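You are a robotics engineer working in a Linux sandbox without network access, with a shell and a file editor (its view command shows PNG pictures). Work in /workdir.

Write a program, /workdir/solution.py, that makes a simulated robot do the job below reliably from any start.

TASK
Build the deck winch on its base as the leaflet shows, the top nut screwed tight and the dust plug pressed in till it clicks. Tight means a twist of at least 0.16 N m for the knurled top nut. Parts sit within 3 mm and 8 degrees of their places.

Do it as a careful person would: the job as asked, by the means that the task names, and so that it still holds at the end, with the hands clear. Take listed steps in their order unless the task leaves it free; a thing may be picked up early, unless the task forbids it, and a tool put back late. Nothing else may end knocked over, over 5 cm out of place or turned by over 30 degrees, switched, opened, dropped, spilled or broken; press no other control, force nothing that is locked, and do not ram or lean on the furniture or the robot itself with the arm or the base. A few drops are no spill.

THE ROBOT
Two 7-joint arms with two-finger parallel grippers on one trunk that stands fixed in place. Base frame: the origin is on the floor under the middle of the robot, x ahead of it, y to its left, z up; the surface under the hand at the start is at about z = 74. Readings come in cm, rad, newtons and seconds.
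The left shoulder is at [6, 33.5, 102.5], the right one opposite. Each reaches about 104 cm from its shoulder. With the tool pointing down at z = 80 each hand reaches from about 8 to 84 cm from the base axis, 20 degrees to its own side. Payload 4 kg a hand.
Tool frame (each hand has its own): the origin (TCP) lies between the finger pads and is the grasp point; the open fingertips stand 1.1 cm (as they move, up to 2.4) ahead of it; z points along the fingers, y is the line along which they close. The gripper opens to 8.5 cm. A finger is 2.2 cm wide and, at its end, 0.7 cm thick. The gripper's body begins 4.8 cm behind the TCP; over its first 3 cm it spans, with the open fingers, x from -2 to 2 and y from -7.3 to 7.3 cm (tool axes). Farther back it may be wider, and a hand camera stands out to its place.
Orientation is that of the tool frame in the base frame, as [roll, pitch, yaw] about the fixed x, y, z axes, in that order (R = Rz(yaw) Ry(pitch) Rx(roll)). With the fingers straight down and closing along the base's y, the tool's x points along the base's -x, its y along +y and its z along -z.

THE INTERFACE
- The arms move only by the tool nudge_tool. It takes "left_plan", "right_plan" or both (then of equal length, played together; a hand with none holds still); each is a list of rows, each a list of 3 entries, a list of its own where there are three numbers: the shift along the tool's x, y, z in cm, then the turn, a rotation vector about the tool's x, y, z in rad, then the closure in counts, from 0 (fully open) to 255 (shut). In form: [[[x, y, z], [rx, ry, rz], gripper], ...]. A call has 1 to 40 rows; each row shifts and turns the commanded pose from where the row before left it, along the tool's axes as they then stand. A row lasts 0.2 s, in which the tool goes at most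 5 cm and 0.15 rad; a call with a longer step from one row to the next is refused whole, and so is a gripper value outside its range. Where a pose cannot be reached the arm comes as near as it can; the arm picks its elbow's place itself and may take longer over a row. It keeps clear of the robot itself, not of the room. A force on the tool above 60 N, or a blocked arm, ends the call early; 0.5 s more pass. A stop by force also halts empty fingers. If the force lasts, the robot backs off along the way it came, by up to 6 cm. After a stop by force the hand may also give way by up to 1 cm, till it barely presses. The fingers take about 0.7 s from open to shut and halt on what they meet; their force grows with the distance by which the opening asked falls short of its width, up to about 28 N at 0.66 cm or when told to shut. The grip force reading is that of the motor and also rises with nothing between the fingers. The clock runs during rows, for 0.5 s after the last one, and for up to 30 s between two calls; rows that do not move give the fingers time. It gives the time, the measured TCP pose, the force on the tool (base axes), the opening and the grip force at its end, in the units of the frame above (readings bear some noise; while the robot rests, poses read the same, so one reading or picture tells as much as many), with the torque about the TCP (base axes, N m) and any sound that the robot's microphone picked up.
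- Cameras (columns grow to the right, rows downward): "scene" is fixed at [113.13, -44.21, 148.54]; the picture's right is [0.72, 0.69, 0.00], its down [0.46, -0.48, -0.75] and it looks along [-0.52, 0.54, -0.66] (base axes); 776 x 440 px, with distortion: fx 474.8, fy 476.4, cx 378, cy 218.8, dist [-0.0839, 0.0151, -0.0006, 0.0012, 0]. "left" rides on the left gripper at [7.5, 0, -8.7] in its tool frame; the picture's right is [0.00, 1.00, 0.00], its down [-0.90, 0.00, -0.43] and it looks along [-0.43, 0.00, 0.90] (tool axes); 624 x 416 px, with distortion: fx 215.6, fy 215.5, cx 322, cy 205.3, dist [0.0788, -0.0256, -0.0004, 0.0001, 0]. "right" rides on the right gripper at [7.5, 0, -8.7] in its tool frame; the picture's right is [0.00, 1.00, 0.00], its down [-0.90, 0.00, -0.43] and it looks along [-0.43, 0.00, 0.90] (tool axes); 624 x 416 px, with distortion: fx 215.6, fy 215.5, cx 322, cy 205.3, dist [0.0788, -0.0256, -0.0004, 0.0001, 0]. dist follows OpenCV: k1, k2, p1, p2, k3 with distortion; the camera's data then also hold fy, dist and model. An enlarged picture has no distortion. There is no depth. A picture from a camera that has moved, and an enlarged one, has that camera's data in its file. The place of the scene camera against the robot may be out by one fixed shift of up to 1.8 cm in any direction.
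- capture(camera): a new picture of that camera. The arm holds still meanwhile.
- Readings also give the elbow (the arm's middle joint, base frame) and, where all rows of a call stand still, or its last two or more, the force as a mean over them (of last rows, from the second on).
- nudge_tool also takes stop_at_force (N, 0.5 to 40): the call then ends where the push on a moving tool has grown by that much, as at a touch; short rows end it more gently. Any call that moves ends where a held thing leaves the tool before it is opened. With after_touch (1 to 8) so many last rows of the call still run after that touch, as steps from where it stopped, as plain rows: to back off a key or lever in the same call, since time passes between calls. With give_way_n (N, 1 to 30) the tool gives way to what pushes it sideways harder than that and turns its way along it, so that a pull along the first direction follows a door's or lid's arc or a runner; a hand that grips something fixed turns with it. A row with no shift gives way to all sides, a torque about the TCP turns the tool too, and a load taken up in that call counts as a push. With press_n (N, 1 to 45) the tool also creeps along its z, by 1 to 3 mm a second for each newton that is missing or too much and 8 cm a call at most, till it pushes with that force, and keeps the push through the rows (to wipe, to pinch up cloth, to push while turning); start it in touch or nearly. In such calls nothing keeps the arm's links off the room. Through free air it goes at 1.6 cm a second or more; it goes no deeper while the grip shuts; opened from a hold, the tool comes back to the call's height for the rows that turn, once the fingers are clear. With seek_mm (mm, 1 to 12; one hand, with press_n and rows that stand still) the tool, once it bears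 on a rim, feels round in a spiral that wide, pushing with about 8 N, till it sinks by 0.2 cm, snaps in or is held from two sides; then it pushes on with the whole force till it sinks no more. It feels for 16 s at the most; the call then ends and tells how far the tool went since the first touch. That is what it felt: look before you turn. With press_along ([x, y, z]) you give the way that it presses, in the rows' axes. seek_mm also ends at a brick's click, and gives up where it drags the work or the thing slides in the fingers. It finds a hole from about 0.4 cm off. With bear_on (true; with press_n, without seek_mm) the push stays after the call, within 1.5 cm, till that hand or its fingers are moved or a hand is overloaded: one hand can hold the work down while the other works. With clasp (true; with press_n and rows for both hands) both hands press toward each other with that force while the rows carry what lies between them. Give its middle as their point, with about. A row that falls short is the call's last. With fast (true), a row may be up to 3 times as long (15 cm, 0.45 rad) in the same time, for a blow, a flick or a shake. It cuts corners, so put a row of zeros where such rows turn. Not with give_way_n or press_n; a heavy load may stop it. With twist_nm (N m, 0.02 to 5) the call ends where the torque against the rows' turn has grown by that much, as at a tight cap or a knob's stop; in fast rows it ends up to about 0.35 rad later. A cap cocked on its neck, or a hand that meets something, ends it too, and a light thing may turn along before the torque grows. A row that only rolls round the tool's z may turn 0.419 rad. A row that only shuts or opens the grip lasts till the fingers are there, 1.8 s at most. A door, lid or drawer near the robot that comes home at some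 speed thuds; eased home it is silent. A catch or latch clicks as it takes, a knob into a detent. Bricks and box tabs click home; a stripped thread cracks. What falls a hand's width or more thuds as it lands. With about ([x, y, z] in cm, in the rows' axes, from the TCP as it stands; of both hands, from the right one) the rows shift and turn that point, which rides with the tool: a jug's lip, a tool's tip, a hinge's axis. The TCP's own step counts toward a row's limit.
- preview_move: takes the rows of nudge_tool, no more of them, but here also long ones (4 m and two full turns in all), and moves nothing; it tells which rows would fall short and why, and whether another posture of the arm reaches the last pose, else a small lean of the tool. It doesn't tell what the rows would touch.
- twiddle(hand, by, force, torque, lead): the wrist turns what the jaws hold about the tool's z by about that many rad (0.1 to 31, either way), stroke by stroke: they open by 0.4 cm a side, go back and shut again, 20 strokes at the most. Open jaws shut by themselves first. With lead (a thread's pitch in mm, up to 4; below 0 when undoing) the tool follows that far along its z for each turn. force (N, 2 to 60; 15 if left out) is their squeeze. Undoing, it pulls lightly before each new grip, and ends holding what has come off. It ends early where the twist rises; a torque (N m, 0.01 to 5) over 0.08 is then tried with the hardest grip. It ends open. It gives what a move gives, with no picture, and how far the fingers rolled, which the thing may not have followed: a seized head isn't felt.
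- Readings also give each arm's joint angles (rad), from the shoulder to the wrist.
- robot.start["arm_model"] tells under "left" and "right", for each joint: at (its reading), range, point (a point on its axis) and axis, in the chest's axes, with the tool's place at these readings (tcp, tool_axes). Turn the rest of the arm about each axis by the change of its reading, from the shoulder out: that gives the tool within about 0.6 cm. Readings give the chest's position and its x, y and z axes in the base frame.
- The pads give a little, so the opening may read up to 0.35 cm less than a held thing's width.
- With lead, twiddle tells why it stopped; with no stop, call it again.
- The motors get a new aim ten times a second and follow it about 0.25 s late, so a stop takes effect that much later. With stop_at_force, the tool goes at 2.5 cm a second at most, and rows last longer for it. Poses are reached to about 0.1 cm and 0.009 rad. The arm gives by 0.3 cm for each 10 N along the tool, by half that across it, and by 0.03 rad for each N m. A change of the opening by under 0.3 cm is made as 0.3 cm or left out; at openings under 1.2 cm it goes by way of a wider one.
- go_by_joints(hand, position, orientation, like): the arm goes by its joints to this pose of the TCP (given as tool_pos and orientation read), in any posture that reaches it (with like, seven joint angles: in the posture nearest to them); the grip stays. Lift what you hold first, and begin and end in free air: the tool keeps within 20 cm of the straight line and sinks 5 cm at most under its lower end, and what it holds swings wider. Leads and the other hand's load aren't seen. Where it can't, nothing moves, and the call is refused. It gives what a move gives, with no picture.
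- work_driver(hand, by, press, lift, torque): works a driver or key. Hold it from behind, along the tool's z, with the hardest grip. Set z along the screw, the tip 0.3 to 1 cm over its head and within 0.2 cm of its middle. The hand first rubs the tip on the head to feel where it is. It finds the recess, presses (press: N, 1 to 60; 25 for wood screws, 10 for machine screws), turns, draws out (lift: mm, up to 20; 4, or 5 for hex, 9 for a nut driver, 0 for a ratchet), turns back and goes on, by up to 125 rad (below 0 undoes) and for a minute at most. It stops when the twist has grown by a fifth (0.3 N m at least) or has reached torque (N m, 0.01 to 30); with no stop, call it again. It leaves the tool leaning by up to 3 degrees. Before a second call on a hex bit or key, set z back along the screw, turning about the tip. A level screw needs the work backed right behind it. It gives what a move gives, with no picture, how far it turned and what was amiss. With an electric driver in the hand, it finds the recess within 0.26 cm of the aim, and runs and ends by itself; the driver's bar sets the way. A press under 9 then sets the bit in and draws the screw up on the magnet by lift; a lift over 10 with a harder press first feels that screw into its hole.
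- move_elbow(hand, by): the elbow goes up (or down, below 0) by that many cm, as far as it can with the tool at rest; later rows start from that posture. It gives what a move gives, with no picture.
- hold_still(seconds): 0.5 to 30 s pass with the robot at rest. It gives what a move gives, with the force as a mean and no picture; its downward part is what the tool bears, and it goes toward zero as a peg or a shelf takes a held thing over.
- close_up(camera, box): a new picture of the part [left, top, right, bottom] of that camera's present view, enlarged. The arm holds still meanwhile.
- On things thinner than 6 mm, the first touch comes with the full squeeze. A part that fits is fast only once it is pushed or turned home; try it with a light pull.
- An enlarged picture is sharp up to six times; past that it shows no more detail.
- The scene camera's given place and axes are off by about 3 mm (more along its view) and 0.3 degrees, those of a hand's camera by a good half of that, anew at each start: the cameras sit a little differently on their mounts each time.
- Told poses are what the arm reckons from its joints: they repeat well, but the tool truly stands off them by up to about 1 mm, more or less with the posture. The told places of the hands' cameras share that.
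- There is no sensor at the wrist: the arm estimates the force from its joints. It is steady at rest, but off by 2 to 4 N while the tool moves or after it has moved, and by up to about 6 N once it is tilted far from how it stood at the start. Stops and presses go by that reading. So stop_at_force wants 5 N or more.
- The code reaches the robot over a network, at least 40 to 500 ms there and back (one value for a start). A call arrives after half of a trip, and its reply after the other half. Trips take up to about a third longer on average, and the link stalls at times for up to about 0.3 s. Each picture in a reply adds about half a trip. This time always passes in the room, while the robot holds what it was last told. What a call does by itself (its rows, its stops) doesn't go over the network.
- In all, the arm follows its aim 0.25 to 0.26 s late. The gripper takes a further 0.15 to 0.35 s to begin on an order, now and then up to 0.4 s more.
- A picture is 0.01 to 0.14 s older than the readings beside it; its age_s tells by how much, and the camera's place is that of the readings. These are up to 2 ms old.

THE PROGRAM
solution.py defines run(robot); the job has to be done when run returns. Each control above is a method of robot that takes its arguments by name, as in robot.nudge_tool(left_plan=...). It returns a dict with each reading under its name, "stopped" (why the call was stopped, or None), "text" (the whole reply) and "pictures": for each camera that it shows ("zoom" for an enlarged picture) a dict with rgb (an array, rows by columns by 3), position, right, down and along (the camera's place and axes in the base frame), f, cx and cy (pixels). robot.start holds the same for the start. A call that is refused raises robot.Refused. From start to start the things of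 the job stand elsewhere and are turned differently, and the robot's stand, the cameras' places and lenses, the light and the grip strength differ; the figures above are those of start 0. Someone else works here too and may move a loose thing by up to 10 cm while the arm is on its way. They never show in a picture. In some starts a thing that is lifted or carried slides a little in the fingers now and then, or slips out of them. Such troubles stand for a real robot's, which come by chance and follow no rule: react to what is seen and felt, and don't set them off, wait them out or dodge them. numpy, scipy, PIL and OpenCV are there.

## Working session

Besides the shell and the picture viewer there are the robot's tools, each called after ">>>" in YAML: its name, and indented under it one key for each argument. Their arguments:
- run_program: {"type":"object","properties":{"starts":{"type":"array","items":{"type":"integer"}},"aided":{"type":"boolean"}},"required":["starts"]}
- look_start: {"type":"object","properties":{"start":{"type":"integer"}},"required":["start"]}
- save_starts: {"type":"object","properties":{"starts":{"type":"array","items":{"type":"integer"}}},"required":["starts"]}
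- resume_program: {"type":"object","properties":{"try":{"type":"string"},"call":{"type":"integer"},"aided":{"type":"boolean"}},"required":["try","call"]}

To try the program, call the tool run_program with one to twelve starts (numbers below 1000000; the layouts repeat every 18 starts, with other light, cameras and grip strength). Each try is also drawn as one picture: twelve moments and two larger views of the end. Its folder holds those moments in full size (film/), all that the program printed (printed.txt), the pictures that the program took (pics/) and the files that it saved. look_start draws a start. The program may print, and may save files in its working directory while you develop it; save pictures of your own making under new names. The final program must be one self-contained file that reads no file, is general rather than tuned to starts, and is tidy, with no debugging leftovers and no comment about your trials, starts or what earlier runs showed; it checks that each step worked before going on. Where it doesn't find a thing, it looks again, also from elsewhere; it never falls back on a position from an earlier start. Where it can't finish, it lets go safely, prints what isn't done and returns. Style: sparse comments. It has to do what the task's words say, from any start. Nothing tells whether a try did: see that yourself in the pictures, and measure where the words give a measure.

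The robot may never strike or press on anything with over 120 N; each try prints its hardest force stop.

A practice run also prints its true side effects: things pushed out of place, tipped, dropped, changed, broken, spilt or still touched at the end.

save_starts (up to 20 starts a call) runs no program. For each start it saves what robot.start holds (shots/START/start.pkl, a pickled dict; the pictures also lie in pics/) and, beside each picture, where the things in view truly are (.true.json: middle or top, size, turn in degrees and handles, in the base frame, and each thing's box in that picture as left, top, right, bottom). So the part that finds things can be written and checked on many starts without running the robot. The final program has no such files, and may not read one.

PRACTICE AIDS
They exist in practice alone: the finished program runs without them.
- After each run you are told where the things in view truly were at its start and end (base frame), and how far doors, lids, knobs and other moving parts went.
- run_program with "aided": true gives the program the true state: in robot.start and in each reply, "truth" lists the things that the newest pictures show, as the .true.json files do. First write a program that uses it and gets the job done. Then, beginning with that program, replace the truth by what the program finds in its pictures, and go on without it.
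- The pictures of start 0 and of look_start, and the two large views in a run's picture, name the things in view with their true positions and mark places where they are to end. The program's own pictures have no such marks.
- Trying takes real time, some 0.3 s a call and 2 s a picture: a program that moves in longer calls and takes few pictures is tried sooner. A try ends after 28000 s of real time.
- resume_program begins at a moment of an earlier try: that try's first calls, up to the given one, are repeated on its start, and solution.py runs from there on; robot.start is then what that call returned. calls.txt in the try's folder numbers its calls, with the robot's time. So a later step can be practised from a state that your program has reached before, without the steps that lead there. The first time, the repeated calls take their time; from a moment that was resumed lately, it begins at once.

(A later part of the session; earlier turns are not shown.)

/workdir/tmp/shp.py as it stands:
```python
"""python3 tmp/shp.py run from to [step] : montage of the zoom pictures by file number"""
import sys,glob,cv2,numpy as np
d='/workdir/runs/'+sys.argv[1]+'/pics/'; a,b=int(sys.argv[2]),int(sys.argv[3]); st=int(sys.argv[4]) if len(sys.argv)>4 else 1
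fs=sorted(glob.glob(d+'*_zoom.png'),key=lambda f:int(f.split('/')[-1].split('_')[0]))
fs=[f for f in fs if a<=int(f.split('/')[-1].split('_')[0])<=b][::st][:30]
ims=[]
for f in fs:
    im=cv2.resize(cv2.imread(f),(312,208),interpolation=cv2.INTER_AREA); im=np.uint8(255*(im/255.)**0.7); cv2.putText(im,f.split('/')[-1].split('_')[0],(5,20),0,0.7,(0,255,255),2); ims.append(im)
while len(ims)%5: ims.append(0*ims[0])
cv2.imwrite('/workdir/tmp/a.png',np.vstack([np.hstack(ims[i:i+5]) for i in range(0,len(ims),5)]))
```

View /workdir/runs/036_start125/film.png

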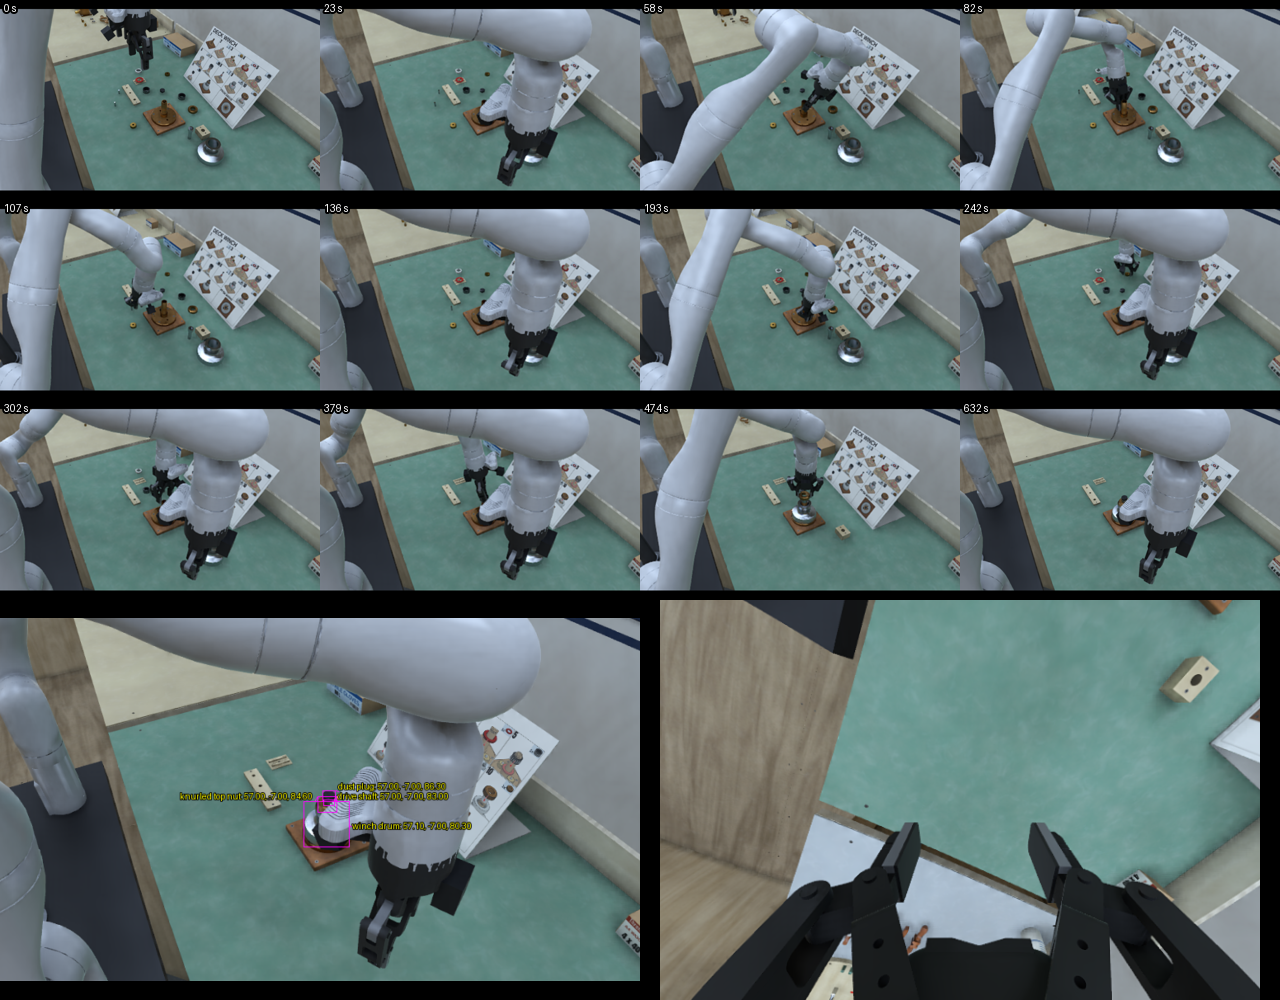

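```bash
cd /workdir && for s in 125 134; do echo == $s; ls runs/036_start$s/pics/*_zoom.png | xargs -n1 basename | cut -d_ -f1 | tr '\n' ' '; echo; done; python3 tmp/shp.py 036_start125 0 999 3 && cp tmp/a.png tmp/chk125.png; python3 tmp/shp.py 036_start134 0 999 3 && cp tmp/a.png tmp/chk134.png
```

```text
== 125
005 007 011 015 018 024 026 029 033 036 042 045 057 063 068 084 088 092 095 101 104 108 111 117 127 135 139 149 154 160 171 178 182 190 195 199 208 213 216 225 232 235 244 249 255 263 271 273 281 287 290 299 304 313 317 325 332 
== 134
005 007 011 015 018 024 026 029 033 036 042 047 058 067 071 084 090 094 104 110 114 126 129 133 136 142 145 148 152 157 167 175 181 188 195 201 210 215 219 227 234 237 246 252 255 264 269 273 281 287 290 298 304 314 317 325 330 337 
```

```bash
cd /workdir && python3 tmp/shp.py 036_start125 84 250 1 && cp tmp/a.png tmp/chk125.png; python3 tmp/shp.py 036_start134 84 256 1 && cp tmp/a.png tmp/chk134.png
```

```text
(no output)
```

View /workdir/tmp/chk125.png

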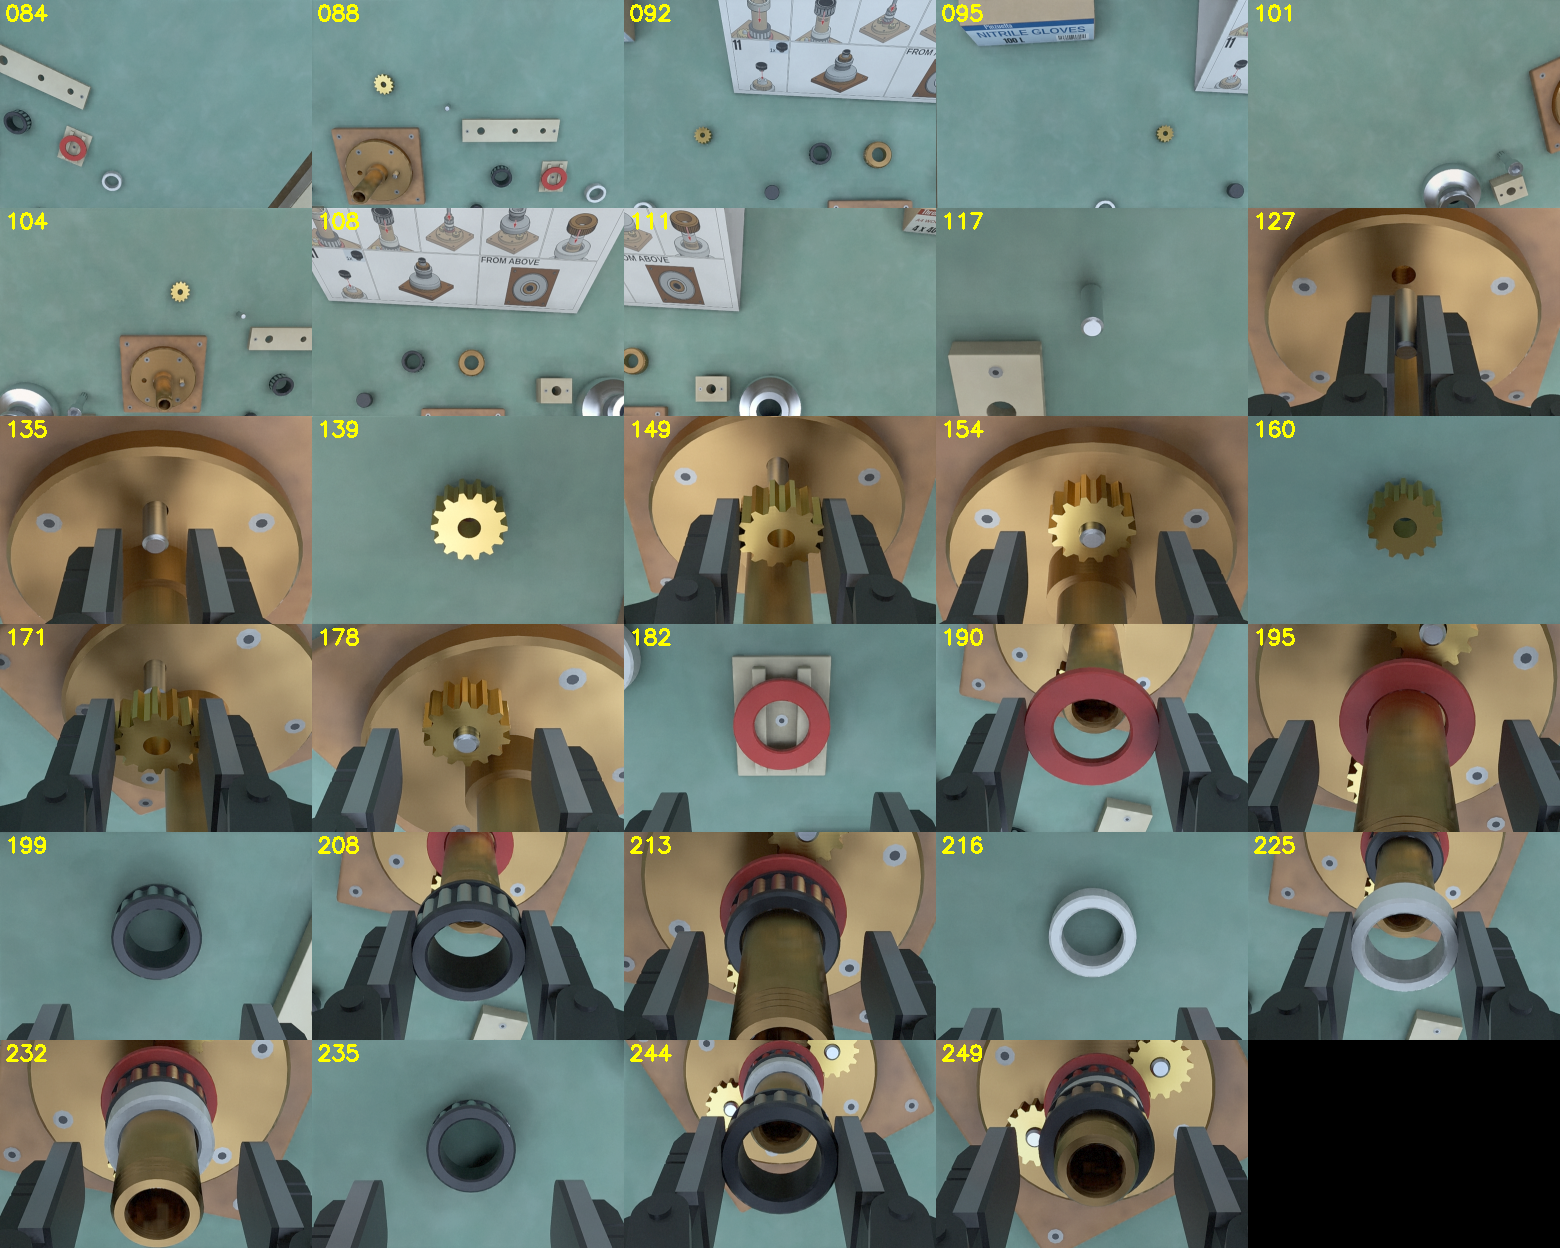

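View /workdir/tmp/chk134.png

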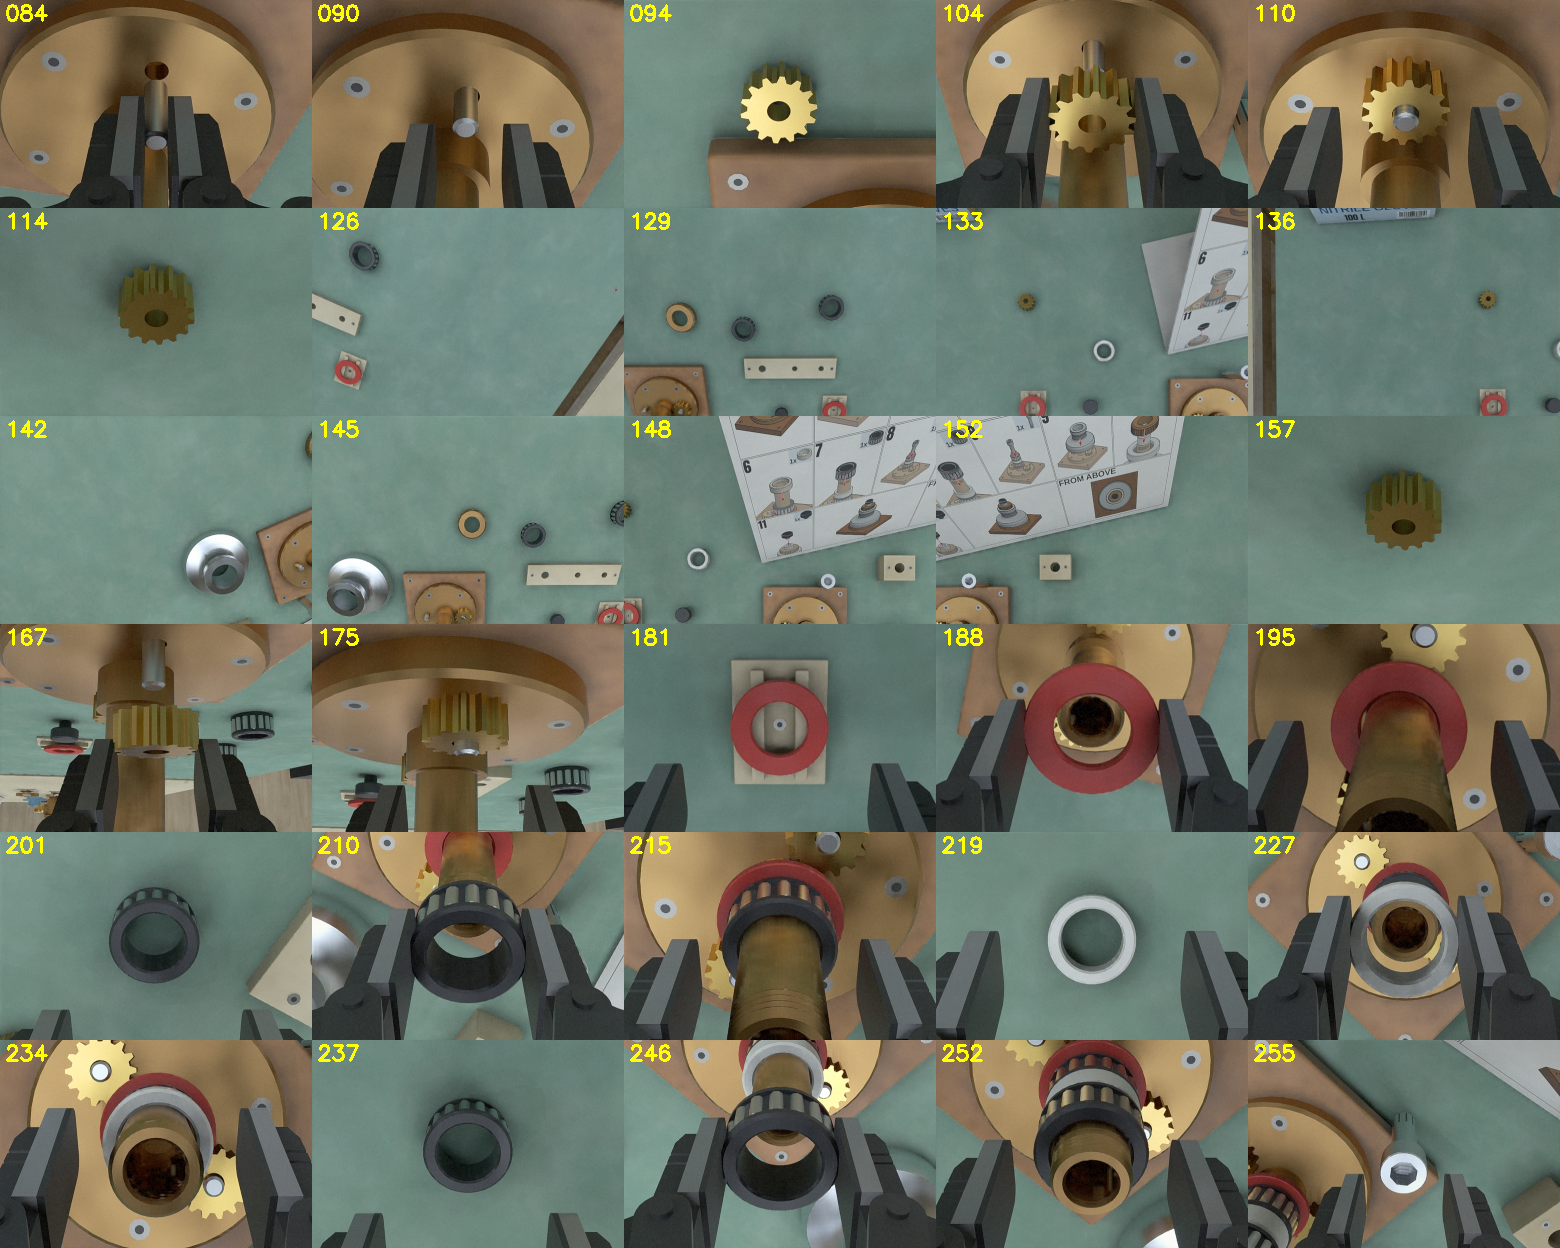

